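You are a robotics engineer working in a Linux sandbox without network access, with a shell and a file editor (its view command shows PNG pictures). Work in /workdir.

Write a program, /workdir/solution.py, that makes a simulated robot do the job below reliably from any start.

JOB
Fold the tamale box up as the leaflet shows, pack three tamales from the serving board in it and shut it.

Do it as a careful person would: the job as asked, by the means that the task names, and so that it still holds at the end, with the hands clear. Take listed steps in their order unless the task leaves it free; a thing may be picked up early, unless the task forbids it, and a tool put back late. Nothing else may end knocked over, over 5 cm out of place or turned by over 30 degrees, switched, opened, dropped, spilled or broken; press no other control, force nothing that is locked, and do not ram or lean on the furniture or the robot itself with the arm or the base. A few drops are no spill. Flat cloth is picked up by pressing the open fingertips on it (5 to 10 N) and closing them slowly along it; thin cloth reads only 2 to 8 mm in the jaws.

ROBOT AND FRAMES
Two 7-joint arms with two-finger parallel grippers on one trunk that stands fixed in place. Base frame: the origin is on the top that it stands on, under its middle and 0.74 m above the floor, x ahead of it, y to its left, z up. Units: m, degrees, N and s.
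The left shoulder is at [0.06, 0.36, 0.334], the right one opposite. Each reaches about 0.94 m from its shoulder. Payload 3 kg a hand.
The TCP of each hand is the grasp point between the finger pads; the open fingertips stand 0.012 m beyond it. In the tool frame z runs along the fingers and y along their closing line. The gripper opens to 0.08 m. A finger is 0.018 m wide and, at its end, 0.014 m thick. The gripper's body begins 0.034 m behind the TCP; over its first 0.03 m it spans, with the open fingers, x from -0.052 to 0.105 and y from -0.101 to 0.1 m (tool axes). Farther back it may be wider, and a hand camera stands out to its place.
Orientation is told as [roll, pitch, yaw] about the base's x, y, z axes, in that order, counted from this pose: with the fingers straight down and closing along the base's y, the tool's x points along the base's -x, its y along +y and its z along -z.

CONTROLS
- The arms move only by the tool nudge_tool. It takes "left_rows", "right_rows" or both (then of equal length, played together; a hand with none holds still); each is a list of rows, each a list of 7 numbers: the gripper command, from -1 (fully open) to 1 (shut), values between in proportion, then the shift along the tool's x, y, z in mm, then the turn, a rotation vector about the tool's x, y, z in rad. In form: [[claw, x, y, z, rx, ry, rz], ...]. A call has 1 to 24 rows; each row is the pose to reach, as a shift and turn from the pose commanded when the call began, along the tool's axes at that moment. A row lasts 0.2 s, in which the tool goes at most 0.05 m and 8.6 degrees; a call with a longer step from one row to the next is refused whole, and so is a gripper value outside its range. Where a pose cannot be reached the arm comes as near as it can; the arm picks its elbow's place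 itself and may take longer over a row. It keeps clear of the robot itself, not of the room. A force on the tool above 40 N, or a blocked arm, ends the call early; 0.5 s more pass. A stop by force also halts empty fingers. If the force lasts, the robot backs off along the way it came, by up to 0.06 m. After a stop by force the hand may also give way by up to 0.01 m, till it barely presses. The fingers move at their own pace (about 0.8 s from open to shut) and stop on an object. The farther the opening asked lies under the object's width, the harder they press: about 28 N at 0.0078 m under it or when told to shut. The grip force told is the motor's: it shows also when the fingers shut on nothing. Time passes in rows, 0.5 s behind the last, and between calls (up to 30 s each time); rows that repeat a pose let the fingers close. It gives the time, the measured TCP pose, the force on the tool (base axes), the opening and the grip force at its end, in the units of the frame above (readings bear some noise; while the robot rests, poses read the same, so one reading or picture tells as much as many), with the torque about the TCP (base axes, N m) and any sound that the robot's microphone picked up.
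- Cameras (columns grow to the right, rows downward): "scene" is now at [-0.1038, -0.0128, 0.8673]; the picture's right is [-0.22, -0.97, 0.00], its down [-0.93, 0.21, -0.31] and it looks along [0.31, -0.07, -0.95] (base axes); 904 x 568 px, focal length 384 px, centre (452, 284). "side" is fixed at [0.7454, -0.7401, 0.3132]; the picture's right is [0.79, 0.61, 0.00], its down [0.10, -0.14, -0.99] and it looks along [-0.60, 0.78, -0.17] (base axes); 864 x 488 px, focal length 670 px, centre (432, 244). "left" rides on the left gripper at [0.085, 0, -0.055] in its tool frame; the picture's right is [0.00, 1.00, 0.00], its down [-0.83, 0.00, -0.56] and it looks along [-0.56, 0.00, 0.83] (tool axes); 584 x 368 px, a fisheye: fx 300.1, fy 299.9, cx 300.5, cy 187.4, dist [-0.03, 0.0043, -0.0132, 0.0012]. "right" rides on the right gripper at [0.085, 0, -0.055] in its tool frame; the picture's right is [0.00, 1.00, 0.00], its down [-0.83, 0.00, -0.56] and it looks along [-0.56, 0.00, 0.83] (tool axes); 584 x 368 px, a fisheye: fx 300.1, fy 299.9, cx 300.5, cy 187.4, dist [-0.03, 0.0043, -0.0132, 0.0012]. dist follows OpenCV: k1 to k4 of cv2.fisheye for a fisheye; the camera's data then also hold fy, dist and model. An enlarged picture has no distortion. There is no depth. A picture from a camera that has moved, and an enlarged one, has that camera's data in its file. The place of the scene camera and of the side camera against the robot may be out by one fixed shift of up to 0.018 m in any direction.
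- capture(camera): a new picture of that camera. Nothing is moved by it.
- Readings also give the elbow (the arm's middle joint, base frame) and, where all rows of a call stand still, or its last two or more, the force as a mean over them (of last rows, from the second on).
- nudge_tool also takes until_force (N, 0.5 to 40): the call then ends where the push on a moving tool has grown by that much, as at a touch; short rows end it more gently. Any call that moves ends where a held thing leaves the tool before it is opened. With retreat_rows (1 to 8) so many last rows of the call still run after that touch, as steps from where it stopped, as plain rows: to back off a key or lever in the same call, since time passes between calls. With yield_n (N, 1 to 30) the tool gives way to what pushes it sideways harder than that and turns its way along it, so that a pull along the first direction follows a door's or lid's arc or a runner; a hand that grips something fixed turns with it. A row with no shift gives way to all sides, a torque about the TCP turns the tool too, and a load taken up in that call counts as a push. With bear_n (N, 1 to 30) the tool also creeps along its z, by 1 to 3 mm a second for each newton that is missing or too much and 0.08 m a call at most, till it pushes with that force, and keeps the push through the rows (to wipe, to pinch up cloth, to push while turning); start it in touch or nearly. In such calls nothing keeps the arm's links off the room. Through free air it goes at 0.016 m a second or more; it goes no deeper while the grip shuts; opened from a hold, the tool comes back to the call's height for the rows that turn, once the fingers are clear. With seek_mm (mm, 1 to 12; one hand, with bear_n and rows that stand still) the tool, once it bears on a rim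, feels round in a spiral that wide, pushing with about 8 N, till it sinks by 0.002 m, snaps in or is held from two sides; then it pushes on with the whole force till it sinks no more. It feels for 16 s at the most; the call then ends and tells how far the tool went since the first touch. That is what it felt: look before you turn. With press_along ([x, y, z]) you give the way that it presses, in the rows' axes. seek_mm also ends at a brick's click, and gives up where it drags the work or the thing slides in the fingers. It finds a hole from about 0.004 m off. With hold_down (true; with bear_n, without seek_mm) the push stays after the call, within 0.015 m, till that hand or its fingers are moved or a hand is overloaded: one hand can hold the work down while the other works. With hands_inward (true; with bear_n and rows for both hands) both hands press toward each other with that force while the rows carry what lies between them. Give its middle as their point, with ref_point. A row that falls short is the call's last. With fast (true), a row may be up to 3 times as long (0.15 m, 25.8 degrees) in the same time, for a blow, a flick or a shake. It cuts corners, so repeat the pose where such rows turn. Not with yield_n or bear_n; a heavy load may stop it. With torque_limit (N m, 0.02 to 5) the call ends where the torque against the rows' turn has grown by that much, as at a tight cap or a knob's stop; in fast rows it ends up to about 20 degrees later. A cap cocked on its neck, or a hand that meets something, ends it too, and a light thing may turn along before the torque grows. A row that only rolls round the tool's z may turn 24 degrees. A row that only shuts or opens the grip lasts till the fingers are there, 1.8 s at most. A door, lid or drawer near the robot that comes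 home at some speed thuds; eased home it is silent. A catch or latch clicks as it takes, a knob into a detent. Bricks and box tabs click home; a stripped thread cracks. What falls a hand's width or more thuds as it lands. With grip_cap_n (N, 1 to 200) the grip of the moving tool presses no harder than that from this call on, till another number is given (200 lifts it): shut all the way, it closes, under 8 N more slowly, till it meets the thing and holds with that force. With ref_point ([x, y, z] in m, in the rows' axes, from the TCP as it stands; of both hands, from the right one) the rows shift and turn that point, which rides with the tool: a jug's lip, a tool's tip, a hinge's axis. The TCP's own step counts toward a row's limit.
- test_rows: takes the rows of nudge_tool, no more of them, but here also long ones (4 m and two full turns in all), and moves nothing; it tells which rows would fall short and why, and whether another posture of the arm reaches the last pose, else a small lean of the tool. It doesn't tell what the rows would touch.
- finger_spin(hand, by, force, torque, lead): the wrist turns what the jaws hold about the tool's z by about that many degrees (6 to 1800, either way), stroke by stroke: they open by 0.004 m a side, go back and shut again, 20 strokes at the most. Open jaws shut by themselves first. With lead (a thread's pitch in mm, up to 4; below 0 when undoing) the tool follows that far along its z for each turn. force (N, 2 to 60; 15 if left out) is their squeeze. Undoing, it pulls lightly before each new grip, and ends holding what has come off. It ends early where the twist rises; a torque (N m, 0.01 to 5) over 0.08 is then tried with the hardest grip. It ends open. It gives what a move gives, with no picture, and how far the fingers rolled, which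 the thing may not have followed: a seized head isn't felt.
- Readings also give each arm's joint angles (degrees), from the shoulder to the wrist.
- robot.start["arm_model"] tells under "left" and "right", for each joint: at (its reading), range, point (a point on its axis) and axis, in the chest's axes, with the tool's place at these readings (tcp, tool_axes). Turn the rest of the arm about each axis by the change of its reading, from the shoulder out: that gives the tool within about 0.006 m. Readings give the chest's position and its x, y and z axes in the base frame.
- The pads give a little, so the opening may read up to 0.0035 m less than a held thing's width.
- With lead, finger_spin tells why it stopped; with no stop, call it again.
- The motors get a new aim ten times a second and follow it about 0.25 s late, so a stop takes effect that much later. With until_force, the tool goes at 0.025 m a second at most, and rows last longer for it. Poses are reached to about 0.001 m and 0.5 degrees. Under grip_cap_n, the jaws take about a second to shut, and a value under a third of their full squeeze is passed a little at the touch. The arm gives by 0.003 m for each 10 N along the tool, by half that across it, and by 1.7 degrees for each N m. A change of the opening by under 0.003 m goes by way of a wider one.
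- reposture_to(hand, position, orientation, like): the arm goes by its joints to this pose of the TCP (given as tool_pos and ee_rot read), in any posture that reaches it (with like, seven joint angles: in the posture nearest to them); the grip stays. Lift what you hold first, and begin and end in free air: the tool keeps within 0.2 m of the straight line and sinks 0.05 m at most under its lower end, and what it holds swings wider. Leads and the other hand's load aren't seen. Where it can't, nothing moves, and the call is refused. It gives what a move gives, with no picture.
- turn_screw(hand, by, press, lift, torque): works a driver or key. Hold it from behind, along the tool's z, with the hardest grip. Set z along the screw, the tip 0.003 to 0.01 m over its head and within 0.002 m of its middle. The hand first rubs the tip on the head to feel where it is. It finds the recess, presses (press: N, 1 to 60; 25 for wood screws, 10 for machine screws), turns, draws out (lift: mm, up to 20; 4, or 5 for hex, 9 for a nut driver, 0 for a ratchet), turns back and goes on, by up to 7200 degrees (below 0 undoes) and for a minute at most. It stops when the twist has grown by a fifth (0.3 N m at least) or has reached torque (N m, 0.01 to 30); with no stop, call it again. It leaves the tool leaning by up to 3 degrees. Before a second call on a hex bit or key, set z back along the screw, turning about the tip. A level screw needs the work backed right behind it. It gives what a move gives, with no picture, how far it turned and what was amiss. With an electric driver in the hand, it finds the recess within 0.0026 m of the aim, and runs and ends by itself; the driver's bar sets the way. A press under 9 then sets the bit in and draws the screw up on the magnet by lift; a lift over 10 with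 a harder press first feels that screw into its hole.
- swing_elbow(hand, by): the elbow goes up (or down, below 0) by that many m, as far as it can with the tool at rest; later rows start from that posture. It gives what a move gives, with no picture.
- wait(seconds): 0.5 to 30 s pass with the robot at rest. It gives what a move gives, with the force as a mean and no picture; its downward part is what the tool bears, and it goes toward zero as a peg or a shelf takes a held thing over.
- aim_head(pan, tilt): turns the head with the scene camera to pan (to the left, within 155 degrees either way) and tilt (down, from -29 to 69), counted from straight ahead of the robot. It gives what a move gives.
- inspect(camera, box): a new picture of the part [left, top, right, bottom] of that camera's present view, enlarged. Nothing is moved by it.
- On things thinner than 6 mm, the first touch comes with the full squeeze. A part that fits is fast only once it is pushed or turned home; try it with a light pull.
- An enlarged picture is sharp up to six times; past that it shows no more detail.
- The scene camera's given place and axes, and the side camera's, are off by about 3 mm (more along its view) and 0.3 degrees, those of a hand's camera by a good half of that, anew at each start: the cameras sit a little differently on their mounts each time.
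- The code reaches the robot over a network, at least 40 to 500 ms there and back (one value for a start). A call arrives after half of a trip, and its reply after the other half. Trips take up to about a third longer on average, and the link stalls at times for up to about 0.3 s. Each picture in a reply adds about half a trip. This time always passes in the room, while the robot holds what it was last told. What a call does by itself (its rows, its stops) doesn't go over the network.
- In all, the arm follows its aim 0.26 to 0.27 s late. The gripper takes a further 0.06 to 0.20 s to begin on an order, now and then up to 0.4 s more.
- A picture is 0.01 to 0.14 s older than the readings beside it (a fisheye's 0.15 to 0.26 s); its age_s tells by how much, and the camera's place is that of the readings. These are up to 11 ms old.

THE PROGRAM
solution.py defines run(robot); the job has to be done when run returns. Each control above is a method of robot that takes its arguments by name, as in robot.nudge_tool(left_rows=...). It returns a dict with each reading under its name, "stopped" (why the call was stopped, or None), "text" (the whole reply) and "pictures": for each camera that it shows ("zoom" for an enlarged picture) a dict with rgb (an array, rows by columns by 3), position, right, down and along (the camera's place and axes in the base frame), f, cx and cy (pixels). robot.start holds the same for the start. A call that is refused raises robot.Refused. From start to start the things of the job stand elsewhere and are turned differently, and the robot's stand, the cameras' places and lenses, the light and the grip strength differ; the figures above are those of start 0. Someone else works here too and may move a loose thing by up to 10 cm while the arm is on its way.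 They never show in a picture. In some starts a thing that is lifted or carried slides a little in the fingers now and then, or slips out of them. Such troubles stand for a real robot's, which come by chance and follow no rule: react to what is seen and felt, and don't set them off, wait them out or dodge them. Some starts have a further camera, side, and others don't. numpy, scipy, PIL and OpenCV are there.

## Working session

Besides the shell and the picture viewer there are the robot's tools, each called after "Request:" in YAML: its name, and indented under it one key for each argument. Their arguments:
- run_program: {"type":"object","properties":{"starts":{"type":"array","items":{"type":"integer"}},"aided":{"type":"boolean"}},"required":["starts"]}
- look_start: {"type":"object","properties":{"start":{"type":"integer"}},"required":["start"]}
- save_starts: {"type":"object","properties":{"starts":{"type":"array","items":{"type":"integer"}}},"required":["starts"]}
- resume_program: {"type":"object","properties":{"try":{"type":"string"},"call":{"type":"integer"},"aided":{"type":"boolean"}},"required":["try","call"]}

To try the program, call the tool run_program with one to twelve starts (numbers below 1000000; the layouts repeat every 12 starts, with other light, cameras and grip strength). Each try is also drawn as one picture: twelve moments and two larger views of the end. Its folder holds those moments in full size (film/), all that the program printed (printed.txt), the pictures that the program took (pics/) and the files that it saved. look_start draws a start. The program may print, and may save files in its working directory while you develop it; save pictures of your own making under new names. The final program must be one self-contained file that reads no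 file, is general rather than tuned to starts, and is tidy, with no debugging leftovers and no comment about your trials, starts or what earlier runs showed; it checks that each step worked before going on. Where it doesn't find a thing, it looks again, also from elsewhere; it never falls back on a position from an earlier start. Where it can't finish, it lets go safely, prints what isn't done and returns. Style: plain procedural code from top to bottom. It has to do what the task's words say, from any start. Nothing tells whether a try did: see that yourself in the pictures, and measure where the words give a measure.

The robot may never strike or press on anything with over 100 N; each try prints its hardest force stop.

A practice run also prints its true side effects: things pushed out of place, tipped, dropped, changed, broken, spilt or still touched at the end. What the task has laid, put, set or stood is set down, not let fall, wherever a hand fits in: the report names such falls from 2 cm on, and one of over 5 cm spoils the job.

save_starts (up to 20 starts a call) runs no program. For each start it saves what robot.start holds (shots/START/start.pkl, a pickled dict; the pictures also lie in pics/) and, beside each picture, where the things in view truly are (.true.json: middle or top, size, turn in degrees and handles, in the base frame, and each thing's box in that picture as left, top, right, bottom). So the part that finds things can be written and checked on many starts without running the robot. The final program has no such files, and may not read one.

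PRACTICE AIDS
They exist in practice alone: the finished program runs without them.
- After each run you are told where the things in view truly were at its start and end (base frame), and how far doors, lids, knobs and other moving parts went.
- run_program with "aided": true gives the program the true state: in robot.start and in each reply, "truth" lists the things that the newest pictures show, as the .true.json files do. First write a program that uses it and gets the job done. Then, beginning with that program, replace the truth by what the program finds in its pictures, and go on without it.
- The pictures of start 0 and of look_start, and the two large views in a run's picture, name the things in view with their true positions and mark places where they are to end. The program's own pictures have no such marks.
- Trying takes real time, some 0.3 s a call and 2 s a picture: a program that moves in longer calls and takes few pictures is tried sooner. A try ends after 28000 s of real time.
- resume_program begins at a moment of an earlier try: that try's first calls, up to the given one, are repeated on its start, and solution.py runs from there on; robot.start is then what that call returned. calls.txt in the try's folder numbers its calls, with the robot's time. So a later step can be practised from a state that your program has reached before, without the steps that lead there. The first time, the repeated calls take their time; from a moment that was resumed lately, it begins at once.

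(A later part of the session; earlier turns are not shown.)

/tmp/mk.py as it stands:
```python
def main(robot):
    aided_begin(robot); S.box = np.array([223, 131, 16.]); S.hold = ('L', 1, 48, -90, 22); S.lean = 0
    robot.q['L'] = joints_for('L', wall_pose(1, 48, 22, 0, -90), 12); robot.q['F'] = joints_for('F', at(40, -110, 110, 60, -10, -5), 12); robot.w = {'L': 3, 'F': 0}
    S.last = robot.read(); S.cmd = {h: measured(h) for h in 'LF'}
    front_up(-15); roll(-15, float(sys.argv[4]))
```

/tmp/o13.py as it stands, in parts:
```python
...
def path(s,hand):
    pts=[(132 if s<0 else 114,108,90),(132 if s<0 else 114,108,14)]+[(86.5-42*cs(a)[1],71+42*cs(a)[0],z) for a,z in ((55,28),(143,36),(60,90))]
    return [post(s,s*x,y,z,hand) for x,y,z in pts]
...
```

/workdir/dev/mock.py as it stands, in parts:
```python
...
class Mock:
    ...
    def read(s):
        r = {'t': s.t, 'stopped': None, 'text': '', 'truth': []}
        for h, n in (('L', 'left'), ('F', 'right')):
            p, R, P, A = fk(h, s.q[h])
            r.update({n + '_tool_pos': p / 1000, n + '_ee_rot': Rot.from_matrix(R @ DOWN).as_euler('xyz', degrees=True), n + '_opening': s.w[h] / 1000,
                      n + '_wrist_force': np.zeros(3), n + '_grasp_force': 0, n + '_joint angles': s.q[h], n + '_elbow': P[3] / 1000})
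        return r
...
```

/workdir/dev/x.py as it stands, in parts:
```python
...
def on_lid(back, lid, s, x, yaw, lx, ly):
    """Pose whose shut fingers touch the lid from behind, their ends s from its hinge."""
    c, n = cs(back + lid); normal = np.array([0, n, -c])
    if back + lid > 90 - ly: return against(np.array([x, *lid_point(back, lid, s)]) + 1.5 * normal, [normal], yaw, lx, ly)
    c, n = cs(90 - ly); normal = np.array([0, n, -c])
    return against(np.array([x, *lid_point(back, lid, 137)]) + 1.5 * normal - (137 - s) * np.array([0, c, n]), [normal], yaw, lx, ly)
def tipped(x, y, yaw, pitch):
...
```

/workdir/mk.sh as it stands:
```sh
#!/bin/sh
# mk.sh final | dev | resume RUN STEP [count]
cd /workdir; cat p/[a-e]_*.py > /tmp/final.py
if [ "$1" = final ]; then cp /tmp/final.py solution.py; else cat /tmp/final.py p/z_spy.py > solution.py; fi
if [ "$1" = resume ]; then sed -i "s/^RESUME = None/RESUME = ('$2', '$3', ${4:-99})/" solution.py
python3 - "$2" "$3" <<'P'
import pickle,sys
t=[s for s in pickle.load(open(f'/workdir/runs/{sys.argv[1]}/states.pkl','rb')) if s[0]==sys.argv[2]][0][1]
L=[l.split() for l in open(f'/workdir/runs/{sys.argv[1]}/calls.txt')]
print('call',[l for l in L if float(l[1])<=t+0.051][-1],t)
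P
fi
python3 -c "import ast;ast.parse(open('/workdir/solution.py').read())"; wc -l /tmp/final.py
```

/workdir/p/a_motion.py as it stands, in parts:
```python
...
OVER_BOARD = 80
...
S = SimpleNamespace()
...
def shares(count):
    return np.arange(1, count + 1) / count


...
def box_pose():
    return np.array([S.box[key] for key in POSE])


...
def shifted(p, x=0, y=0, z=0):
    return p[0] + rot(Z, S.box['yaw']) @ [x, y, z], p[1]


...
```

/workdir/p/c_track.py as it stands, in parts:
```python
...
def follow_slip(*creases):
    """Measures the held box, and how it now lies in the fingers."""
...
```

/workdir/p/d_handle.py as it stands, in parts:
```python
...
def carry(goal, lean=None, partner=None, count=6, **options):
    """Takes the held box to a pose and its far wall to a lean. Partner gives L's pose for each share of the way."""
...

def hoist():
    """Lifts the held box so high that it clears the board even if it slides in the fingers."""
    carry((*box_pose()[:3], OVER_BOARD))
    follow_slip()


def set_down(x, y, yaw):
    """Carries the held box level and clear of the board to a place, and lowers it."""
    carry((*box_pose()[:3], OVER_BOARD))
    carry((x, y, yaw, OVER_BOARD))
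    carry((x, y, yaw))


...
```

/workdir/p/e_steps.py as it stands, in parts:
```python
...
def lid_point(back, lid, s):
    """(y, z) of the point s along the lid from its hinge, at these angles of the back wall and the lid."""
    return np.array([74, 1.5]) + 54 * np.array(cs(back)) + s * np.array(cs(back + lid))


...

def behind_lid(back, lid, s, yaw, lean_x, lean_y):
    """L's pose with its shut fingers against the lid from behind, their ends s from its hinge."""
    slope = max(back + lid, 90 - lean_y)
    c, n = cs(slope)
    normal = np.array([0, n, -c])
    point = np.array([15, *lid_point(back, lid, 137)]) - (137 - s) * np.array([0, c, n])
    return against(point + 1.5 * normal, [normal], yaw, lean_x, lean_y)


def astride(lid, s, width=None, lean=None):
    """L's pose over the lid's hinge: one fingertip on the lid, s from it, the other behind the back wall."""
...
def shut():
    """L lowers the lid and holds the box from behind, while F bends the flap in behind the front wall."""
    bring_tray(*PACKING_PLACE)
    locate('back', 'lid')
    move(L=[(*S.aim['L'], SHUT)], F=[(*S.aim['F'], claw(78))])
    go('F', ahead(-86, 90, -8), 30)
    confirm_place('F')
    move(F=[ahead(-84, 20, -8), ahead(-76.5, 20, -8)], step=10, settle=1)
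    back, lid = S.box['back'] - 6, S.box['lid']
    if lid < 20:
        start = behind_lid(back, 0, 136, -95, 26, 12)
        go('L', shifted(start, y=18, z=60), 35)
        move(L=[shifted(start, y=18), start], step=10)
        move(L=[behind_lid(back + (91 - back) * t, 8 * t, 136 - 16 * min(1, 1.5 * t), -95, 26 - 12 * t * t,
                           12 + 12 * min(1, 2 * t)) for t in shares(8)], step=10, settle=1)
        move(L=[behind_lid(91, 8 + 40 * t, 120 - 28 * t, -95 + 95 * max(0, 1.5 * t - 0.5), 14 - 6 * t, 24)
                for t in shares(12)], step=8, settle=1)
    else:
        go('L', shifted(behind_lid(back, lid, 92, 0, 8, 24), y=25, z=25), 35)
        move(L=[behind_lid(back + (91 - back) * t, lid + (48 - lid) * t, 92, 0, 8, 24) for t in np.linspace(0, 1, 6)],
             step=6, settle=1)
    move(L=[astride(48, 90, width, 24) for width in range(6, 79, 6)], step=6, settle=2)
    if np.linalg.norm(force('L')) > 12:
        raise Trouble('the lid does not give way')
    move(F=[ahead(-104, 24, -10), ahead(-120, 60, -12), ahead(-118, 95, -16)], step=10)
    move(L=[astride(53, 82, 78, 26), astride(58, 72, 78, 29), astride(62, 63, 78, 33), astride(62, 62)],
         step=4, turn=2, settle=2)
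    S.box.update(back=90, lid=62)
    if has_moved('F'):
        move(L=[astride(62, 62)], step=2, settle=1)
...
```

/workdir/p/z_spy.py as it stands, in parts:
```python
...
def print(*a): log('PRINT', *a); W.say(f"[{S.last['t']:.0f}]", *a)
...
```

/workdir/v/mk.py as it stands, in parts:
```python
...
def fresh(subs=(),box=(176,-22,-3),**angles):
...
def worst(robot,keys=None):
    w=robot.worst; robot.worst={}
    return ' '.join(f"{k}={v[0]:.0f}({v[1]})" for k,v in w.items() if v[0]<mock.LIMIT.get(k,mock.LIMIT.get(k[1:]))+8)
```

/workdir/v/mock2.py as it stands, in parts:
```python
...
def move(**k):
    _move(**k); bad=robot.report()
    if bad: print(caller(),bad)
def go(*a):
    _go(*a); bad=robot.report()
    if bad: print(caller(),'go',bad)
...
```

```bash
cd /workdir && cat p/c_track.py && cat v/mk.py && cat /tmp/sh.py && cat dg.sh
```

```text
# ---------------------------------------------------------------- keeping track of the box

def measure(views, guess, creases=(), off=15, **spread):
    """The box near a guess with the named creases at the angles seen, and the share of its outline confirmed."""
    def refined(box, *free):
        return fit(views, box, dict(x=5, y=5, yaw=2, **spread, **dict.fromkeys(free, 3)), spans=(6, 3, 2, 2))

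    box = fit(views, guess, dict(x=off, y=off, yaw=off / 3, **spread), spans=(off - 1, 0.6 * off, 5, 3))[0]
    for crease in creases:
        choices = box, scan(views, box, **{crease: np.arange(-20, 131, 3)})
        box = max((refined(choice, crease) for choice in choices), key=lambda result: result[1])[0]
    return refined(box, *creases)


def find_box(views, creases=(), reach=120, turn=30):
    """As measure, searching round about in the first view if the box is not plainly where it was."""
    guesses = [{**S.box, 'back': back, 'lid': lid} for back, lid in LID_STATES] if 'lid' in creases else [S.box]
    found = [measure(views, guess, creases) for guess in guesses]
    if max(share for _, share in found) < 0.7:
        found += [measure(views, search(views[0], guess, reach, turn), creases) for guess in guesses]
    return max(found, key=lambda result: result[1])


def follow_slip(*creases):
    """Measures the held box, and how it now lies in the fingers."""
    views = [close_look(), look('L'), look('F')]
    hold, wanted = S.hold, box_pose()
    if S.box['up'] < 20:
        box = measure(views, S.box, creases, 4)[0]
        return S.box.update({crease: box[crease] for crease in creases})
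    guesses = [{**S.box, 'up': S.box['up'] - drop, 'pitch': S.box['pitch'] - droop}
               for drop, droop in ((0, 0), (10, 6), (10, -6), (20, 12), (26, 0))]
    box, share = max((measure(views, guess, creases, up=10, pitch=8) for guess in guesses), key=lambda result: result[1])
    if share < 0.3:
        raise Trouble('the box does not lie in the fingers as it should')
    S.box.update({crease: box[crease] for crease in creases})
    if abs(box['pitch'] - S.box['pitch']) > 3.5 or abs(box['up'] - S.box['up']) > 6:
        hold['lean_y'] += box['pitch'] - S.box['pitch']
        S.box = box
        _, hold['y'], height = tip(S.aim[hold['hand']])
        hold['r'] = min(height - 1.5, 52)
        carry(wanted)
    if hold['r'] > 42:
        raise Trouble('the box has slid to the tips of the fingers')


def locate(*creases):
    """Finds the box and the angles of the creases named. If it is not seen, it looks again from elsewhere."""
    if S.hold:
        return follow_slip(*creases)
    box, share = find_box([close_look()], creases)
    if share < 0.5:
        clear_hands()
        box, share = find_box([look('S')], creases, 220, 45)
        box, share = measure([close_look(box_frame(box)[1])], box, creases)
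    if share < 0.5:
        move(F=[pose(300, -60, 330, 90)], settle=1)
        box, share = find_box([look('F'), look('S')], creases, 220, 45)
        aside('F')
    if share < 0.4:
        raise Unfinished('the box is not to be seen')
    S.box = box


def has_moved(hand):
    """Looks once more from a hand that is about to touch the box, and notes the new place if it has moved."""
    box, share = find_box([close_look(), look(hand)])
    change = [box[key] - S.box[key] for key in POSE]
    if share < 0.5 or np.hypot(*change[:2]) < 4 and abs(change[2]) < 2.5:
        return False
    S.box = box
    return True


def confirm_place(hand):
    if has_moved(hand):
        raise Trouble('the box is no longer where it was')


def is_near(x, y, yaw, distance, angle):
    return np.hypot(S.box['x'] - x, S.box['y'] - y) < distance and abs(S.box['yaw'] - yaw) < angle


def find_blank():
    """Finds the flat blank with the scene camera, and sets the work frame by the way that it lies."""
    for pan in (None, 30, -30):
        if pan:
            S.last = S.robot.aim_head(pan=pan, tilt=69)
        set_mirror(1)
        S.scene = look('S')
        box = search(S.scene, {**dict.fromkeys((*POSE, *PANELS), 0.0), 'x': 200}, 280, 180)
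        if abs(box['yaw']) > 90:
            set_mirror(-1)
            S.scene = make_view('S', S.scene.data)
            box.update(y=-box['y'], yaw=(360 - box['yaw']) % 360 - 180)
        S.box = box
        S.box, share = measure([close_look()], box)
        if share > 0.5:
            return
    raise Unfinished('the blank is not to be seen')


def look_around():
    """Views of the table from the scene camera and from four places of the hands."""
    views = [close_look(), look('L')]
    for goal in (pose(300, -150, 320, 90), pose(330, 20, 320, 170)):
        move(F=[goal], settle=1)
        views.append(look('F'))
    move(F=[pose(330, -260, 300, 30)])
    move(L=[pose(360, 60, 340, -170)], settle=1)
    views.append(look('L'))
    move(L=[pose(470, 380, 340, -60)], settle=1)
    return views


def calibrate(views):
    """Learns from views of the blank how the cameras sit. It tells whether all views agree."""
    seen = find_box(views[:1])[0]
    box = fit(views[1:], seen, dict(x=30, y=30, yaw=5), spans=(25, 18, 12, 8, 5, 3))[0]
    S.seats['S'][:2] += [box['x'] - seen['x'], box['y'] - seen['y']]
    correct(views[0])
    S.box = fit(views, box, dict(x=20, y=20, yaw=5), spans=(6, 4, 3, 2, 2, 2), cameras='SLF')[0]
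    return all(fit([view], S.box, dict(x=0.5), spans=(3,))[1] > 0.5 for view in (views[0], views[3], views[4]))


def push_leaflet(x, y, yaw, distance):
    def finger(ahead, z):
        p, R = pose(ahead, 0, z, 0, -20)
        return rot(Z, yaw) @ p + [x, y, 0], rot(Z, yaw) @ R, OPEN

    move(F=[pose(300, 40, 260, 60), finger(-30, 110), finger(-20, 18)], step=25, settle=1)
    move(F=[finger(distance - 1, 18)], step=4, settle=2)
    move(F=[finger(distance - 25, 22), finger(distance - 40, 110), pose(300, 40, 240, 20)], step=25)
    move(F=[pose(330, -260, 300, 30)])


def survey():
    """Finds the blank, calibrates the cameras on it, and pushes the leaflet back a little if it is in the way."""
    move(**{hand: [(np.r_[S.aim[hand][0][:2], 345], S.aim[hand][1])] for hand in 'LF'})
    move(L=[pose(470, 380, 340, -60)], F=[pose(470, -380, 340, 60)], settle=1)
    find_blank()
    first = None
    for _ in range(5):
        S.seats = {camera: np.zeros(6) for camera in 'SLF'}
        views = look_around()
        if not calibrate(views):
            continue
        leaflet = find_leaflet(views[:4])
        if not leaflet:
            break
        x, y, yaw = leaflet
        first = first or x
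        foot = min(x - (end - y) * np.tan(np.radians(yaw)) for end in (60, 260))
        distance = min(41 - (x - first), 372 - foot)
        if distance < 12:
            break
        push_leaflet(x, y, yaw, distance)
    else:
        raise Unfinished('the views of the table do not agree')
    move(L=[pose(330, 20, 300, -20), pose(280, 0, 130, -20)])
    go('L', pose(280, 20, 130, -20, 10), 25)
    aside('L')
    move(F=[pose(250, -60, 200, 20), pose(170, 70, 100, 20)])
    go('F', pose(170, 70, 100, 20), 20)
    locate()

"""harness: kinematic run of single steps"""
import sys,pickle; sys.path.insert(0,'/workdir/dev')
import mock, numpy as np
from scipy.spatial.transform import Rotation as Rot
def between(a, b, t): return a[0] + (b[0] - a[0]) * t, a[1] @ Rot.from_rotvec(Rot.from_matrix(a[1].T @ b[1]).as_rotvec() * t).as_matrix()
mock.between=between; mock.DOWN=np.diag([-1.,1,-1]); mock.print=lambda *a:None
SRC=open('/tmp/final.py').read()
def fresh(subs=(),box=(176,-22,-3),**angles):
    src=SRC
    for a,b in subs:
        assert a in src,a
        src=src.replace(a,b)
    g={}; exec(src,g); S=g['S']
    robot=mock.Mock(365); robot.start['arm_model']=pickle.load(open('/workdir/shots/0/start.pkl','rb'))['arm_model']
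    S.robot,S.last,S.hold,S.clicks=robot,robot.start,None,2
    S.box=dict.fromkeys((*g['POSE'],*g['PANELS']),0.0); S.box.update(angles); g['place'](box); g['set_mirror'](1)
    g.update(look=lambda *a:None,close_look=lambda *a:None,locate=lambda *a:None,follow_slip=lambda *a:None,has_moved=lambda h:False)
    o=g['opening']; g['opening']=lambda h:33.5 if abs(o(h)-24)<.01 else max(o(h),2.6)
    g['bear']=lambda h,n:None
    g['aside']('L'); g['aside']('F'); robot.report()
    return g,robot
def worst(robot,keys=None):
    w=robot.worst; robot.worst={}
    return ' '.join(f"{k}={v[0]:.0f}({v[1]})" for k,v in w.items() if v[0]<mock.LIMIT.get(k,mock.LIMIT.get(k[1:]))+8)
import sys,itertools; sys.path.insert(0,'/workdir/v')
from mk import *
g,r=fresh(box=(245,-40,-2)); S=g['S']; r.foot=354; q0=dict(r.q)
def card(back,lid):
    P=g['placed'](g['frames']({**S.box,'back':back,'lid':lid,'flap':59,'far_wing':94,'near_wing':94})); m=np.isin(g['OWNER'],[12,13,14]); return np.c_[P[m],np.zeros(m.sum())],['']*m.sum()
def test(x,lx,ly,s):
    worst_c=[]
    for back,t in ((32,0),(42,.17),(55,.4),(70,.65),(91,1)):
        l=ly+(24-ly)*min(1,2*t); lxx=lx+(12-lx)*t*t
        slope=max(back,90-l); c,n=g['cs'](slope); N=np.array([0,n,-c]); pt=np.array([x,*g['lid_point'](back,0,137)])-(137-s)*np.array([0,c,n])
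        goal=g['against'](pt+1.5*N,[N],-95,lxx,l); r.q=dict(q0); r.q['L']=g['joints_for']('L',goal,35); r.w['L']=0; r.note(['L'])
        body=mock.parts('L',r.q['L'])['hand'][:20]; worst_c.append(round(mock.near((body,['']*20),card(back,0))[0]))
    return worst_c,worst(r)
for a in [(15,22,12,128),(40,18,16,128),(45,16,16,128),(45,18,20,128),(55,14,16,128),(55,14,20,128),(55,18,22,128),(60,12,18,128)]: print(a,*test(*a))
#!/bin/bash
# digest of anomalies: dg.sh 085
for d in runs/$1_*; do echo "## $d"; grep -E "^==|PRINT|STOP|SHORT|REFUSED|POSTURE|MOVED|HEARD t|Traceback" $d/log.txt | grep -v "held thing" | sed -E 's/; the commanded.*//; s/reposture_to //; s/\| .*(MOVED [a-z ]*\[[^]]*\]).*/\1/; s/ +/ /g; s/^ SHORT (.....) row [0-9]+ \(row [0-9]+:/SHORT \1/' | awk '/^==/{s=$0;next}{if(s){print s;s=""};print "  " substr($0,1,120)}' | uniq | head -${2:-22}; done
```

```bash
cd /workdir && cat v/mock2.py && cat p/z_spy.py
```

```text
"""kinematic dry run of the final code with stubbed vision"""
import sys,pickle; sys.path.insert(0,'/workdir/dev')
import mock, numpy as np
from scipy.spatial.transform import Rotation as Rot
def between(a, b, t): return a[0] + (b[0] - a[0]) * t, a[1] @ Rot.from_rotvec(Rot.from_matrix(a[1].T @ b[1]).as_rotvec() * t).as_matrix()
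mock.between=between; mock.DOWN=np.diag([-1.,1,-1])
exec(open('/tmp/final.py').read())
robot=mock.Mock(372); robot.start['arm_model']=pickle.load(open('/workdir/shots/0/start.pkl','rb'))['arm_model']
def caller():
    f = sys._getframe(2)
    while f.f_code.co_name in ('move_one', 'grip', 'move', 'go', 'aside', 'lift', 'carry'): f = f.f_back
    return f'{f.f_code.co_name}:{f.f_lineno}'
_move,_go=move,go
def move(**k):
    _move(**k); bad=robot.report()
    if bad: print(caller(),bad)
def go(*a):
    _go(*a); bad=robot.report()
    if bad: print(caller(),'go',bad)
def find_blank(): place((139,133,6))
look=close_look=lambda *a:None
calibrate=lambda v:True
LEAF=[None,(340,200,0)]
find_leaflet=lambda v:LEAF.pop()
def locate(*a): pass
follow_slip=locate
has_moved=lambda h:False
_opening=opening
def opening(h):
    w=_opening(h); return 33.5 if abs(w-24)<.01 else max(w,2.6)
TAM=[({1,-1,0},[]),({1,-1},[(14,-195,5)]),({1},[(155,-195,0)]),(set(),[(235,-195,0)])]
sort_tamales=TAM.pop
find_tamales=lambda v,x,y,r:[(x,y,0)]
def bear(h,n): move_one(h,[shifted(S.aim[h],z=-3)])
_achieve=achieve
def achieve(what,step,least):
    print('==',what,int(robot.t)); S.clicks=2; _achieve(what,step,least)
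    if len(sys.argv)>1 and sys.argv[1]=='letgo': print('  let_go'); let_go()
run(robot)


# ================================================================ PRACTICE WRAPPER (not part of the final program)
import pickle, sys, time, copy, traceback
exec(open('/workdir/v/truth.py').read())
W = SimpleNamespace(truth={}, T=None, looks=[], states=[], seen={}, say=print, step='survey', notes=[])
RESUME = None
def log(*a): open('log.txt', 'a').write(' '.join(map(str, a)) + '\n')
def print(*a): log('PRINT', *a); W.say(f"[{S.last['t']:.0f}]", *a)
class Spy:
    def __init__(s, robot): s.r = robot; s.Refused = robot.Refused; s.start = {'arm_model': pickle.load(open('/workdir/shots/0/start.pkl', 'rb'))['arm_model'], **robot.start}; s.note(robot.start)
    def note(s, r):
        tr = r.get('truth')
        if not tr: return
        W.fresh = {t['name'] for t in tr}
        for t in tr: W.truth[t['name']] = t
        W.tam = [t for t in tr if t['name'] == 'tamale']
    def __getattr__(s, name):
        def call(**kw):
            try: r = getattr(s.r, name)(**kw)
            except s.Refused as e: log('   REFUSED', name, str(e)[:120]); raise
            s.note(r)
            if r.get('stopped') and 'as much as was asked' not in r['stopped']: log('   STOP', r['stopped'][8:110])
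            for k in r:
                if 'out of reach' in k: log('   SHORT', k[:5], str(r[k])[:120])
            if r.get('heard'): log('   HEARD', r['heard'][:60])
            return r
        return call
def true_box(exact=False):
    return truth_of([t for t in W.truth.values() if not exact or t['name'] in W.fresh or t['name'] == 'tamale box'], S.mirror, truth_of(W.truth.values(), S.mirror, exact=False), exact) if 'tamale box' in W.truth else None
def short(k): return k.replace('near', 'N').replace('far', 'F').replace('_front_ear', 'fe').replace('_back_ear', 'be').replace('_wing', 'w')
def state():
    T = true_box()
    if not T: return ''
    out = [f'{short(k)}={T[k]:.0f}' for k in PANELS if abs(T[k]) > 1.5 and (abs(T[k] - W.seen.get(k, 0)) > 1.5)]
    W.seen.update({k: T[k] for k in PANELS if abs(T[k] - W.seen.get(k, 0)) > 1.5})
    for k in ('box leaflet', 'serving board'):
        if k in W.truth:
            c = 1000 * np.array(W.truth[k]['centre'])
            if np.abs(c - W.seen.setdefault(k, c)).max() > 1.5: out.append(f'MOVED {k} {r1(c - W.seen[k])}'); W.seen[k] = c
    for t in getattr(W, 'tam', []):
        c = 1000 * np.array(t['centre']) * [1, S.mirror, 1]; old = W.seen.setdefault('tams', [])
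        if c[2] < 30 and c[1] < -125 and not any(np.abs(c - o).max() < 3 for o in old): old.append(c); out.append('TAM ' + i3(c))
    return ' '.join(out) + f" box={T['x']:.0f},{T['y']:.0f},{T['yaw']:.0f}" + (f" up={T['up']:.0f}" if T['up'] > 2 else '') + (f" tilt={T['tilt']}" if T['tilt'] else '')
def caller():
    f = sys._getframe(2)
    while f.f_code.co_name in ('move_one', 'grip', 'move', 'go', 'aside', 'lift', 'carry', 'spied_move', 'spied_go'): f = f.f_back
    return f'{f.f_code.co_name}:{f.f_lineno}'
def i3(v): return ','.join(f'{x:.0f}' for x in v)
_move, _go, _make_view, _locate, _has_moved, _measure, _find_tamales, _find_leaflet, _achieve, _run, _calibrate = move, go, make_view, locate, has_moved, measure, find_tamales, find_leaflet, achieve, run, calibrate
def spied_move(**kw):
    tag = caller()
    try: _move(**kw)
    finally: log(f"{tag} t={S.last['t']:.0f}", *[f"{h}={i3(tip(measured(h)))} f={i3(force(h))} w={opening(h):.1f}" for h in 'LF' if kw.get(h)], '|', state())
def spied_go(hand, goal, elbow):
    tag = caller(); like = joints_for(hand, goal, elbow)
    try: _go(hand, goal, elbow)
    finally:
        q = np.array(reading(hand, 'joint angles'))
        log(f"{tag} t={S.last['t']:.0f} go {hand}", f'POSTURE {i3(like)} is {i3(q)}' if np.abs(q - like).max() > 15 else '', '|', state())
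move, go = spied_move, spied_go
def make_view(camera, data):
    W.looks.append(dict(tag=W.step, pics={camera: {**data, 'rgb': cv2.imencode('.png', data['rgb'])[1]}}, truth=list(W.truth.values()), tam=getattr(W, 'tam', []), m=S.mirror, box=dict(S.box), seats=copy.deepcopy(S.seats), t=S.last['t'], hold=copy.copy(S.hold),
                        q={h: np.array(reading(h, 'joint angles')) for h in 'LF'}, tool={h: measured(h) for h in 'LF'}, w={h: opening(h) for h in 'LF'}))
    return _make_view(camera, data)
def versus(box, creases=()):
    T = true_box(True)
    if not T: return 'at ' + r1([box[k] for k in POSE]) + ' ' + ' '.join(f'{short(k)}={box[k]:.0f}' for k in creases)
    return 'err ' + r1([box[k] - T[k] for k in POSE[:5 if S.hold else 3]]) + ' ' + ' '.join(f'{short(k)}={box[k]:.0f}({T[k]:.0f})' for k in creases)
def measure(views, guess, creases=(), off=15, **spread):
    t = time.process_time(); box, share = _measure(views, guess, creases, off, **spread)
    log(f"   measure #{len(W.looks) - 1} {''.join(v.camera for v in views)} share={share:.2f}", versus(box, creases), f'cpu={time.process_time() - t:.1f}'); return box, share
def calibrate(views):
    ok = _calibrate(views); log('   calibrate', ok, versus(S.box), r1(S.seats['S'])); return ok
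def has_moved(hand):
    r = _has_moved(hand)
    if r: print('(moved)', W.step)
    return r
def find_leaflet(views):
    r = _find_leaflet(views); log('   leaflet', r and r1(r)); return r
def find_tamales(view, *a):
    r = _find_tamales(view, *a); log(f'   tamales #{len(W.looks) - 1}', *map(i3, r), '| true', *[i3([1000 * t['centre'][0], 1000 * S.mirror * t['centre'][1], (S.mirror * t['yaw'] + 90) % 180 - 90, 1000 * t['centre'][2]]) for t in getattr(W, 'tam', [])]); return r
def achieve(what, step, least):
    W.step = what; log('==', what, f"t={S.last['t']}")
    W.states.append((what, S.last['t'], copy.deepcopy({k: v for k, v in vars(S).items() if k not in ('robot', 'last')}))); W.states[-1][2]['scene'] = SimpleNamespace(**{**vars(S.scene), 'light': 0, 'red': 0, 'tint': 0, 'data': {**S.scene.data, 'rgb': np.zeros((*S.scene.data['rgb'].shape[:2], 0))}})
    _achieve(what, step, least)
def run(robot):
    global survey
    if RESUME:
        what, t, saved = [s for s in pickle.load(open(f'/workdir/runs/{RESUME[0]}/states.pkl', 'rb')) if s[0] == RESUME[1]][0]
        del STEPS[:[s[0] for s in STEPS].index(what)]
        if len(RESUME) > 2: del STEPS[RESUME[2]:]
        def survey(): vars(S).update(saved)
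    try: _run(Spy(robot))
    except Exception: log(traceback.format_exc()); W.say(traceback.format_exc()[-700:])
    finally:
        pickle.dump(W.looks, open('looks.pkl', 'wb')); pickle.dump(W.states, open('states.pkl', 'wb'))
        W.seen = {}; log('END', state())
```

```bash
cd /workdir && export OMP_NUM_THREADS=1 && python3 - <<'P'
import re
s=open('p/e_steps.py').read()
s=s.replace('''def behind_lid(back, lid, s, yaw, lean_x, lean_y):
    """L's pose with its shut fingers against the lid from behind, their ends s from its hinge."""''','''def behind_lid(back, lid, x, s, yaw, lean_x, lean_y):
    """L's pose with its shut fingers against the lid from behind, their ends at x and s from its hinge."""''')
s=s.replace("np.array([15, *lid_point(back, lid, 137)])","np.array([x, *lid_point(back, lid, 137)])")
old=s[s.index("    back, lid = S.box['back'] - 6, S.box['lid']"):s.index("    move(L=[astride(48, 90, width, 24)")]
new='''    back, lid = S.box['back'] - 3, S.box['lid']
    if lid < 20:
        start = behind_lid(back, 0, 39, 128, -95, 18, 16)
        go('L', shifted(start, y=22, z=60), 35)
        move(L=[shifted(start, y=22), start], step=10)
        move(L=[behind_lid(back + (91 - back) * t, 8 * t, 39, min(128, 150 - 30 * t), -95, 18 - 5 * t * t,
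                           16 + 8 * min(1, 2 * t)) for t in shares(8)], step=10, settle=1)
        move(L=[behind_lid(91, 8 + 40 * t, 39 - 24 * t, 120 - 28 * t, -95 + 95 * max(0, 1.5 * t - 0.5), 13 - 5 * t, 24)
                for t in shares(12)], step=8, settle=1)
    else:
        go('L', shifted(behind_lid(back, lid, 15, 92, 0, 8, 24), y=25, z=25), 35)
        move(L=[behind_lid(back + (91 - back) * t, lid + (48 - lid) * t, 15, 92, 0, 8, 24) for t in np.linspace(0, 1, 6)],
             step=6, settle=1)
'''
s=s.replace(old,new)
open('p/e_steps.py','w').write(s)
P
./mk.sh dev; python3 v/mock2.py 2>&1 | cut -c1-200
```

```text
1520 /tmp/final.py
push_leaflet:758 Flim=5(j7)
push_leaflet:759 Fleaf=6(hand) Flim=6(j7)
   wander [-17.  18. -43.]
== raise the far wall 76
rest_on:828 Fpole=23(hand/)
rest_on:829 Fpole=23(hand/)
bear:34 Fpole=24(hand/)
raise_panel:896 Lself=46(strip/l2)
raise_far_wall:1073 go Lself=46(strip/l2)
raise_far_wall:1074 Fpole=23(hand/)
   wander [51. 27.  2.]
== crease the far wall 149
   wander [  5.  -2. -76.]
== raise the near wall 175
   wander [53. 41. 18.]
rest_on:828 Lself=43(strip/l2)
raise_panel:886 arms=24(hand/hand)
raise_panel:889 arms=-2(hand/hand)
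raise_panel:896 arms=3(hand/hand) Flim=5(j7)
raise_near_wall:1103 Lself=48(strip/l2)
== fold the front ears in 248
   wander [-10. -14. -51.]
   wander [ 41.   6. -12.]
fold_ear:1000 Fpole=22(hand/)
hold_for_front:1124 Lself=50(strip/l2)
== crease the front 316
== raise the front 342
raise_front:1171 arms=20(hand/hand)
raise_front:1172 arms=18(hand/hand)
== roll the front over 359
roll_front:1185 Flim=1(j7)
roll_front:1185 Flim=2(j7)
roll_front:1185 Flim=-3(j7)
roll_front:1185 Flim=-1(j7)
   wander [ -4.  -2. -60.]
== fold the back ears in 413
   wander [40. -0. 14.]
fold_ear:1002 arms=24(hand/hand)
   wander [41.  1. -6.]
set_down:957 Fself=48(strip/l2)
set_down:958 Fself=48(strip/l2)
== fold the near wing 496
   wander [38. 14.  4.]
fold_near_wing:1241 go arms=20(l7/hand)
raise_panel:889 arms=18(hand/hand)
raise_panel:892 arms=17(hand/hand)
raise_panel:896 arms=20(hand/hand)
   wander [38. 13.  4.]
== fold the far wing 571
   wander [38. 13.  4.]
raise_panel:889 arms=12(hand/l7)
raise_panel:892 arms=10(hand/hand)
raise_panel:896 arms=14(hand/l7)
== fold the flap 646
   wander [49. -0. 15.]
pinch:919 Fself=46(strip/l2)
hoist:950 Fself=36(strip/l2)
present_lid:1285 Fself=37(strip/l2)
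   wander [ 79.   5. -11.]
== raise the back wall 708
== pack three tamales 747
   wander [ 42. -11.  -3.]
   wander [ -5. -14. -38.]
   wander [ 70. -16.  23.]
   wander [  6. -31. 123.]
   wander [50.  3. 21.]
== shut the box 849
   wander [52.  6.  7.]
shut:1438 go Llim=3(j4)
shut:1439 Llim=3(j4)
shut:1440 Llim=4(j4)
shut:1451 Fself=50(strip/l2)
   wander [-69. -16. -95.]
The box is folded, packed with three tamales and shut.
```

```bash
cd /workdir && cat dev/mock.py; ./dg.sh 086 14
```

```text
"""kinematic stand-in: python3 dev/mock.py eN [foot] ; prints clearances per tagged move (canonical frame, m=+1)"""
import sys; sys.path.insert(0, '/workdir/dev')
from kin import *
HAND = np.array([[0, y, -57, 23] for y in np.linspace(-77, 77, 9)] + [[0, y, -82, 28] for y in np.linspace(-72, 72, 7)] + [[-36, 0, -60, 17], [90, 0, -62, 16], [65, 0, -72, 9], [40, 0, -82, 12], [-30, -30, -125, 28]], float)
def parts(h, q, w=0):
    p, R, P, A = fk(h, q); out = {}
    def cap(n, a, b, r): out[n] = np.array([np.r_[x, r] for x in np.linspace(a, b, max(2, int(np.linalg.norm(b - a) / 22)))])
    u = (P[2] - P[1]) / np.linalg.norm(P[2] - P[1]); f = A[4] * np.sign(A[4] @ (P[4] - P[3])); side = -A[5] if h == 'L' else A[5]
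    cap('col', P[0] - [0, 0, 300], P[0], 62); cap('l2', P[1] - 60 * A[1], P[1] + 60 * A[1], 60); cap('l3', P[1], P[2] - 70 * u, 60)
    cap('elb', P[3] - 55 * A[3], P[3] + 55 * A[3], 58); cap('fore', P[4] - 310 * f, P[4] - 210 * f, 58)
    cap('strip', P[4] - 200 * f + 70 * side, P[4] - 60 * f + 80 * side, 28); cap('wrist', P[4] + 70 * side, P[4] - 10 * side, 50)
    z = R[:, 2]; cap('l7', p - 260 * z, p - 140 * z, 44)
    H = np.vstack([HAND[:-1], [[0, s * (w / 2 + 7), zz, 9] for s in (1, -1) for zz in (3, -12, -26)]])
    out['hand'] = np.c_[H[:, :3] @ R.T + p, H[:, 3]]
    return out
def flat(d, keys=None):
    keys = keys or list(d); return np.vstack([d[k] for k in keys]), sum(([k] * len(d[k]) for k in keys), [])
def near(a, b):
    D = np.linalg.norm(a[0][:, None, :3] - b[0][None, :, :3], axis=2) - a[0][:, None, 3] - b[0][None, :, 3]
    i, j = np.unravel_index(D.argmin(), D.shape); return D[i, j], a[1][i] + '/' + b[1][j]
POLES = (np.vstack([np.c_[np.linspace([0, 0, 0], [-104, s * 20, 867], 45), np.full(45, 13)] for s in (1, -1)] + [[[0, 0, z, 37] for z in (10, 35, 60, 85)]]), [''] * 94)
TRAY = {'box': None}
RIM = np.array([[x, -72, 50, 4] for x in np.linspace(-87, 87, 16)] + [[s * 86.5, y, 52, 2] for s in (1, -1) for y in np.linspace(-70, 72, 14)], float)
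def clear(q, w, foot, hands='LF'):
    d = {h: parts(h, q[h], w[h]) for h in 'LF'}; a = {h: flat(d[h]) for h in 'LF'}
    out = {'arms': near(a['L'], a['F'])}
    for h in hands:
        out[h + 'pole'] = near(a[h], POLES)
        out[h + 'self'] = near(flat(d[h], ['strip', 'wrist', 'l7', 'hand']), flat(d[h], ['col', 'l2', 'l3']))
        b = a[h][0]; zc = np.clip((b[:, 2] + 0.5 * (b[:, 0] - foot)) / 1.25, 0, 265)
        e = np.linalg.norm(b[:, :3] - np.c_[foot + 0.5 * zc, np.clip(b[:, 1], -40, 420), zc], axis=1) * np.where((b[:, 0] > foot + 0.5 * b[:, 2]) & (b[:, 2] < 265) & (b[:, 1] > -40), -1, 1) - b[:, 3]
        out[h + 'leaf'] = (e.min(), a[h][1][e.argmin()])
        if TRAY['box'] is not None:
            bx = TRAY['box'](); c_, s_ = np.cos(np.radians(bx[2])), np.sin(np.radians(bx[2])); rim = RIM.copy(); rim[:, :2] = RIM[:, :2] @ [[c_, s_], [-s_, c_]] + bx[:2]
            body = d[h]['hand'][:20]; out[h + 'tray'] = near((body, ['body'] * 16 + ['black', 'cam', 'arm', 'arm']), (rim, [''] * len(rim)))
        out[h + 'table'] = ((d[h]['hand'][:20, 2] - d[h]['hand'][:20, 3]).min(), '')
        m = np.minimum(q[h] - LO, HI - q[h]); out[h + 'lim'] = (m.min(), f'j{m.argmin() + 1}')
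    return out
LIMIT = {'arms': 25, 'pole': 24, 'self': 53, 'leaf': 12, 'lim': 6, 'tray': 3, 'table': 8}
class Mock:
    class Refused(Exception): pass
    def __init__(s, foot=350):
        s.q = {'L': np.array([25.11, 8.71, 4.27, 111.68, -0.74, 59.64, 29.68]), 'F': np.array([1.94, -18.21, 4.53, 147.43, 1.82, 50.75, 5.11])}
        s.w = {'L': 80, 'F': 80}; s.t = 0; s.foot = foot; s.worst = {}; s.start = s.read()
    def read(s):
        r = {'t': s.t, 'stopped': None, 'text': '', 'truth': []}
        for h, n in (('L', 'left'), ('F', 'right')):
            p, R, P, A = fk(h, s.q[h])
            r.update({n + '_tool_pos': p / 1000, n + '_ee_rot': Rot.from_matrix(R @ DOWN).as_euler('xyz', degrees=True), n + '_opening': s.w[h] / 1000,
                      n + '_wrist_force': np.zeros(3), n + '_grasp_force': 0, n + '_joint angles': s.q[h], n + '_elbow': P[3] / 1000})
        return r
    def note(s, hands):
        for k, v in clear(s.q, s.w, s.foot, hands).items():
            if k not in s.worst or v[0] < s.worst[k][0]: s.worst[k] = v
    def nudge_tool(s, left_rows=None, right_rows=None, **kw):
        rows = {h: r for h, r in (('L', left_rows), ('F', right_rows)) if r}; base = {h: fk(h, s.q[h])[:2] for h in rows}; last = None
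        for i in range(len(next(iter(rows.values())))):
            for h in rows:
                r = rows[h][i]; p, R = base[h]; goal = (p + R @ r[1:4], R @ Rot.from_rotvec(r[4:]).as_matrix()); cur = fk(h, s.q[h])[:2]
                n = 1 + int(np.linalg.norm(goal[0] - cur[0]) / 15)
                for t in np.linspace(0, 1, n + 1)[1:]:
                    q = ik(h, between(cur, goal, t), s.q[h])
                    if q is None: s.worst[h + 'lim'] = (-99, 'ik')
                    else: s.q[h] = q
                s.w[h] = (1 - r[0]) * 40
            s.t += 0.2
            qq = np.r_[s.q['L'], s.q['F']]
            if last is None or np.abs(qq - last).max() > 1.5: s.note(list(rows)); last = qq
        s.note(list(rows)); s.t += 0.9
        return s.read()
    def wait(s, seconds): s.t += seconds + 0.5; return s.read()
    def capture(s, camera): return s.read()
    def swing_elbow(s, hand, by):
        h = 'L' if hand == 'left' else 'F'; goal = fk(h, s.q[h])[:2]; z = lambda q: fk(h, q)[2][3][2]; want = z(s.q[h]) + 1000 * by
        prev = None; extra = {}
        for k in range(150):
            v = np.linalg.svd(jac(h, s.q[h])[2])[2][-1]; v = v * (np.sign(v[6] - v[4]) * -np.sign(by) if prev is None else np.sign(v @ prev)); prev = v
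            q = ik(h, goal, s.q[h] + 3 * v)
            if (z(s.q[h]) - want) * np.sign(by) > -5: break
            if by > 0 and z(q) < z(s.q[h]) + 0.15 * (abs(v[0]) < 0.6): extra = {'out of reach': 1}; break
            s.q[h] = q
            if k % 3 == 0: s.note([h])
        s.t += 1.3; return {**s.read(), **extra}
    def reposture_to(s, hand, position, orientation, like):
        h = 'L' if hand == 'left' else 'F'; goal = (1000 * np.array(position), Rot.from_euler('xyz', orientation, degrees=True).as_matrix() @ DOWN)
        q1 = ik(h, goal, like); q0 = s.q[h]
        a = fk(h, q0)[0]; dev = np.zeros(3)
        for t in np.linspace(0, 1, 20):
            s.q[h] = q0 + t * (q1 - q0); s.note([h]); d = fk(h, s.q[h])[0] - a - t * (goal[0] - a); dev = max(dev, d, key=np.linalg.norm)
        if np.linalg.norm(dev) > 40: print('   wander', np.round(dev))
        s.t += 4; return s.read()
    def report(s):
        bad = [f"{k}={v[0]:.0f}({v[1]})" for k, v in s.worst.items() if v[0] < LIMIT.get(k, LIMIT.get(k[1:]))]
        s.worst = {}; return ' '.join(bad)
if __name__ == '__main__':
    exec(open('/workdir/dev/base.py').read()); exec(open('/workdir/dev/ops.py').read()); exec(open(f'/workdir/dev/{sys.argv[1]}.py').read())
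    def show(tag, hands):
        bad = S.robot.report()
        if bad or (tag and len(sys.argv) > 3): print(f"{tag:8s} t={S.last['t']:.0f}", *[f"{h}{np.round(measured(h)[0]).astype(int).tolist()} q{np.round(S.robot.q[h]).astype(int).tolist()}".replace(', ', ',') for h in hands], '!!' * bool(bad), bad)
    def aided_begin(robot): begin(robot, 1); S.box = np.array([139, 133, 6.0]); S.mock = True; S.foot = robot.foot
    def locate(): pass
    def posture(h): pass
    def snap(*a): pass
    real_slide = slide
    def slide(goal, *a): real_slide(goal, *a); S.box = S.box + (goal - S.box) / 1.1
    main(Mock(float(sys.argv[2]) if len(sys.argv) > 2 else 350))
## runs/086_start48
== raise the far wall t=39.6
   STOP in row 7 (right hand): the force on the tool passed its limit at 40 N (the readings are from after the
   STOP in row 3 (right hand): the force on the tool passed its limit at 40 N (the readings are from after the
   STOP in row 6 (right hand): the force on the tool passed its limit at 40 N (the readings are from after the
   STOP in row 10 (right hand): the force on the tool passed its limit at 40 N (the readings are from after th
== raise the near wall t=154.6
   STOP in row 5 (right hand): the force on the tool passed its limit at 40 N (the readings are from after the
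== shut the box t=740.5
  PRINT (moved) shut the box
  PRINT The box is folded, packed with three tamales and shut.
## runs/086_start49
== raise the far wall t=47.2
   STOP in row 7 (left hand): the force on the tool passed its limit at 40 N (the readings are from after the 
== fold the near wing t=507.5
  PRINT Trying to fold the near wing: the card is not bent far enough.
== shut the box t=945.2
  PRINT The box is folded, packed with three tamales and shut.
## runs/086_start50
  push_leaflet:756 t=38 F=227,12,20 f=-2,0,3 w=80.0 MOVED box leaflet [44.0 -1.0 0.0]
== raise the near wall t=174.5
   STOP in row 6 (left hand): the force on the tool passed its limit at 40 N (the readings are from after the 
== shut the box t=784.3
  PRINT The box is folded, packed with three tamales and shut.
## runs/086_start53
  push_leaflet:756 t=39 F=185,108,15 f=-1,-0,2 w=80.0 MOVED box leaflet [28.0 2.0 0.0]
== crease the front t=316.0
   STOP in row 17 (left hand): the force on the tool passed its limit at 40 N (the readings are from after the
== shut the box t=825.0
   STOP in row 13 (right hand): the force on the tool passed its limit at 40 N (the readings are from after th
  shut:1457 t=898 go L MOVED serving board [3.0 16.0 0.0]
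  PRINT Trying to shut the box: the card is not bent far enough.
  PRINT Trying to shut the box: the far wall is not between the fingers.
  PRINT Stopped: four attempts failed. Not done: shut the box.
## runs/086_start59
== raise the far wall t=40.1
   STOP in row 7 (left hand): the force on the tool passed its limit at 40 N (the readings are from after the 
== fold the back ears in t=362.9
  fold_back_ears:1220 t=442 go F MOVED serving board [25.0 -104.0 0.0]
== pack three tamales t=664.7
   REFUSED it found no way there; nothing moved
   SHORT left row 22 (row 22: the arm would meet the other arm; short by 0.006 m and 1.0 degrees)
   REFUSED it found no way there; nothing moved
   SHORT left row 1 (row 1: the arm would meet the robot's body; short by 0.004 m and 1.0 degrees)
   SHORT left row 1 (row 1: the arm would meet the robot's body; short by 0.023 m and 0.0 degrees)
  PRINT Trying to pack three tamales: a pose is out of reach.
   REFUSED it found no way there; nothing moved
   SHORT left row 22 (row 22: the arm would meet the robot's body; short by 0.005 m and 1.0 degrees)
   REFUSED it found no way there; nothing moved
## runs/086_start62
  push_leaflet:756 t=45 F=227,10,16 f=-2,1,3 w=80.2 MOVED box leaflet [46.0 0.0 0.0]
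== fold the near wing t=550.7
   STOP in row 3 (right hand): the force on the tool passed its limit at 40 N (the readings are from after the
== shut the box t=929.9
  PRINT The box is folded, packed with three tamales and shut.
```

```bash
cd /workdir && export OMP_NUM_THREADS=1 && cat > /tmp/h.py <<'P'
import sys; sys.path.insert(0,'/workdir/v')
from mk import *
for dx,dy in ((0,0),(20,0),(0,20),(20,20),(30,10),(30,30),(40,0)):
    g,r=fresh([("carry((*box_pose()[:3], OVER_BOARD))\n    follow_slip()",f"carry(box_pose()+[{dx},{dy},0,80,0])\n    follow_slip()")],far=90); r.foot=354
    g['pinch']('F', -45, 24, 0, -9, 45, hover=(25, 25)); a=worst(r); g['hoist'](); b=worst(r); g['carry']((290,-140,20,80)); print(dx,dy,a,'|',b,'|',worst(r))
P
python3 /tmp/h.py; grep -h "robot's body\|meet the" runs/08*/log.txt | sed -E 's/row [0-9]+//g; s/short by.*//' | sort | uniq -c
```

```text
0 0 Fself=46(strip/l2) Flim=12(j4) | Fself=36(strip/l2) Flim=11(j4) | Fself=37(strip/l2) Flim=12(j4)
20 0 Fself=46(strip/l2) Flim=12(j4) | Fself=47(strip/l2) Flim=14(j4) | Fself=48(strip/l2) Flim=14(j4)
0 20 Fself=46(strip/l2) Flim=12(j4) | Fself=50(strip/l2) | Fself=50(strip/l2)
20 20 Fself=46(strip/l2) Flim=12(j4) | Fself=59(strip/l2) | Fself=61(strip/l2)
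30 10 Fself=46(strip/l2) Flim=12(j4) | Fself=58(strip/l2) | Fself=60(strip/l2)
30 30 Fself=46(strip/l2) Flim=12(j4) |  | 
40 0 Fself=46(strip/l2) Flim=12(j4) | Fself=57(strip/l2) | Fself=59(strip/l2)
      1    SHORT  [('left ', ' (: the arm would meet the other arm; 
     18    SHORT left   (: the arm would meet the other arm; 
      9    SHORT left   (: the arm would meet the robot's body; 
      2    SHORT right  (: the arm would meet the other arm; 
      3    SHORT right  (: the arm would meet the robot's body; 
      1    SHORT slide [('left ', " (: the arm would meet the robot's body; 
```

```bash
cd /workdir && export OMP_NUM_THREADS=1 && python3 - <<'P'
s=open('p/d_handle.py').read()
s=s.replace('''def hoist():
    """Lifts the held box so high that it clears the board even if it slides in the fingers."""
    carry((*box_pose()[:3], OVER_BOARD))
    follow_slip()
''','''def above(x, y, yaw):
    """A pose over a place that F can reach, so high that the box clears the board even if it slides in the fingers."""
    return max(x, 200), y + 15, yaw, OVER_BOARD


def hoist():
    carry(above(*box_pose()[:3]))
    follow_slip()
''')
s=s.replace("    carry((x, y, yaw, OVER_BOARD))\n    carry((x, y, yaw))","    carry(above(x, y, yaw))\n    carry((x, y, yaw))")
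open('p/d_handle.py','w').write(s)
P
./mk.sh dev; python3 v/mock2.py 2>&1 | cut -c1-200 | sed -n '/back ears/,$p' | grep -v wander
```

```text
1524 /tmp/final.py
== fold the back ears in 413
fold_ear:1006 arms=24(hand/hand)
== fold the near wing 496
fold_near_wing:1245 go arms=20(l7/hand)
raise_panel:889 arms=18(hand/hand)
raise_panel:892 arms=17(hand/hand)
raise_panel:896 arms=20(hand/hand)
== fold the far wing 571
raise_panel:889 arms=12(hand/l7)
raise_panel:892 arms=10(hand/hand)
raise_panel:896 arms=14(hand/l7)
== fold the flap 645
pinch:919 Fself=46(strip/l2)
== raise the back wall 708
== pack three tamales 747
== shut the box 849
shut:1442 go Llim=3(j4)
shut:1443 Llim=3(j4)
shut:1444 Llim=4(j4)
shut:1455 Fself=50(strip/l2)
The box is folded, packed with three tamales and shut.
```

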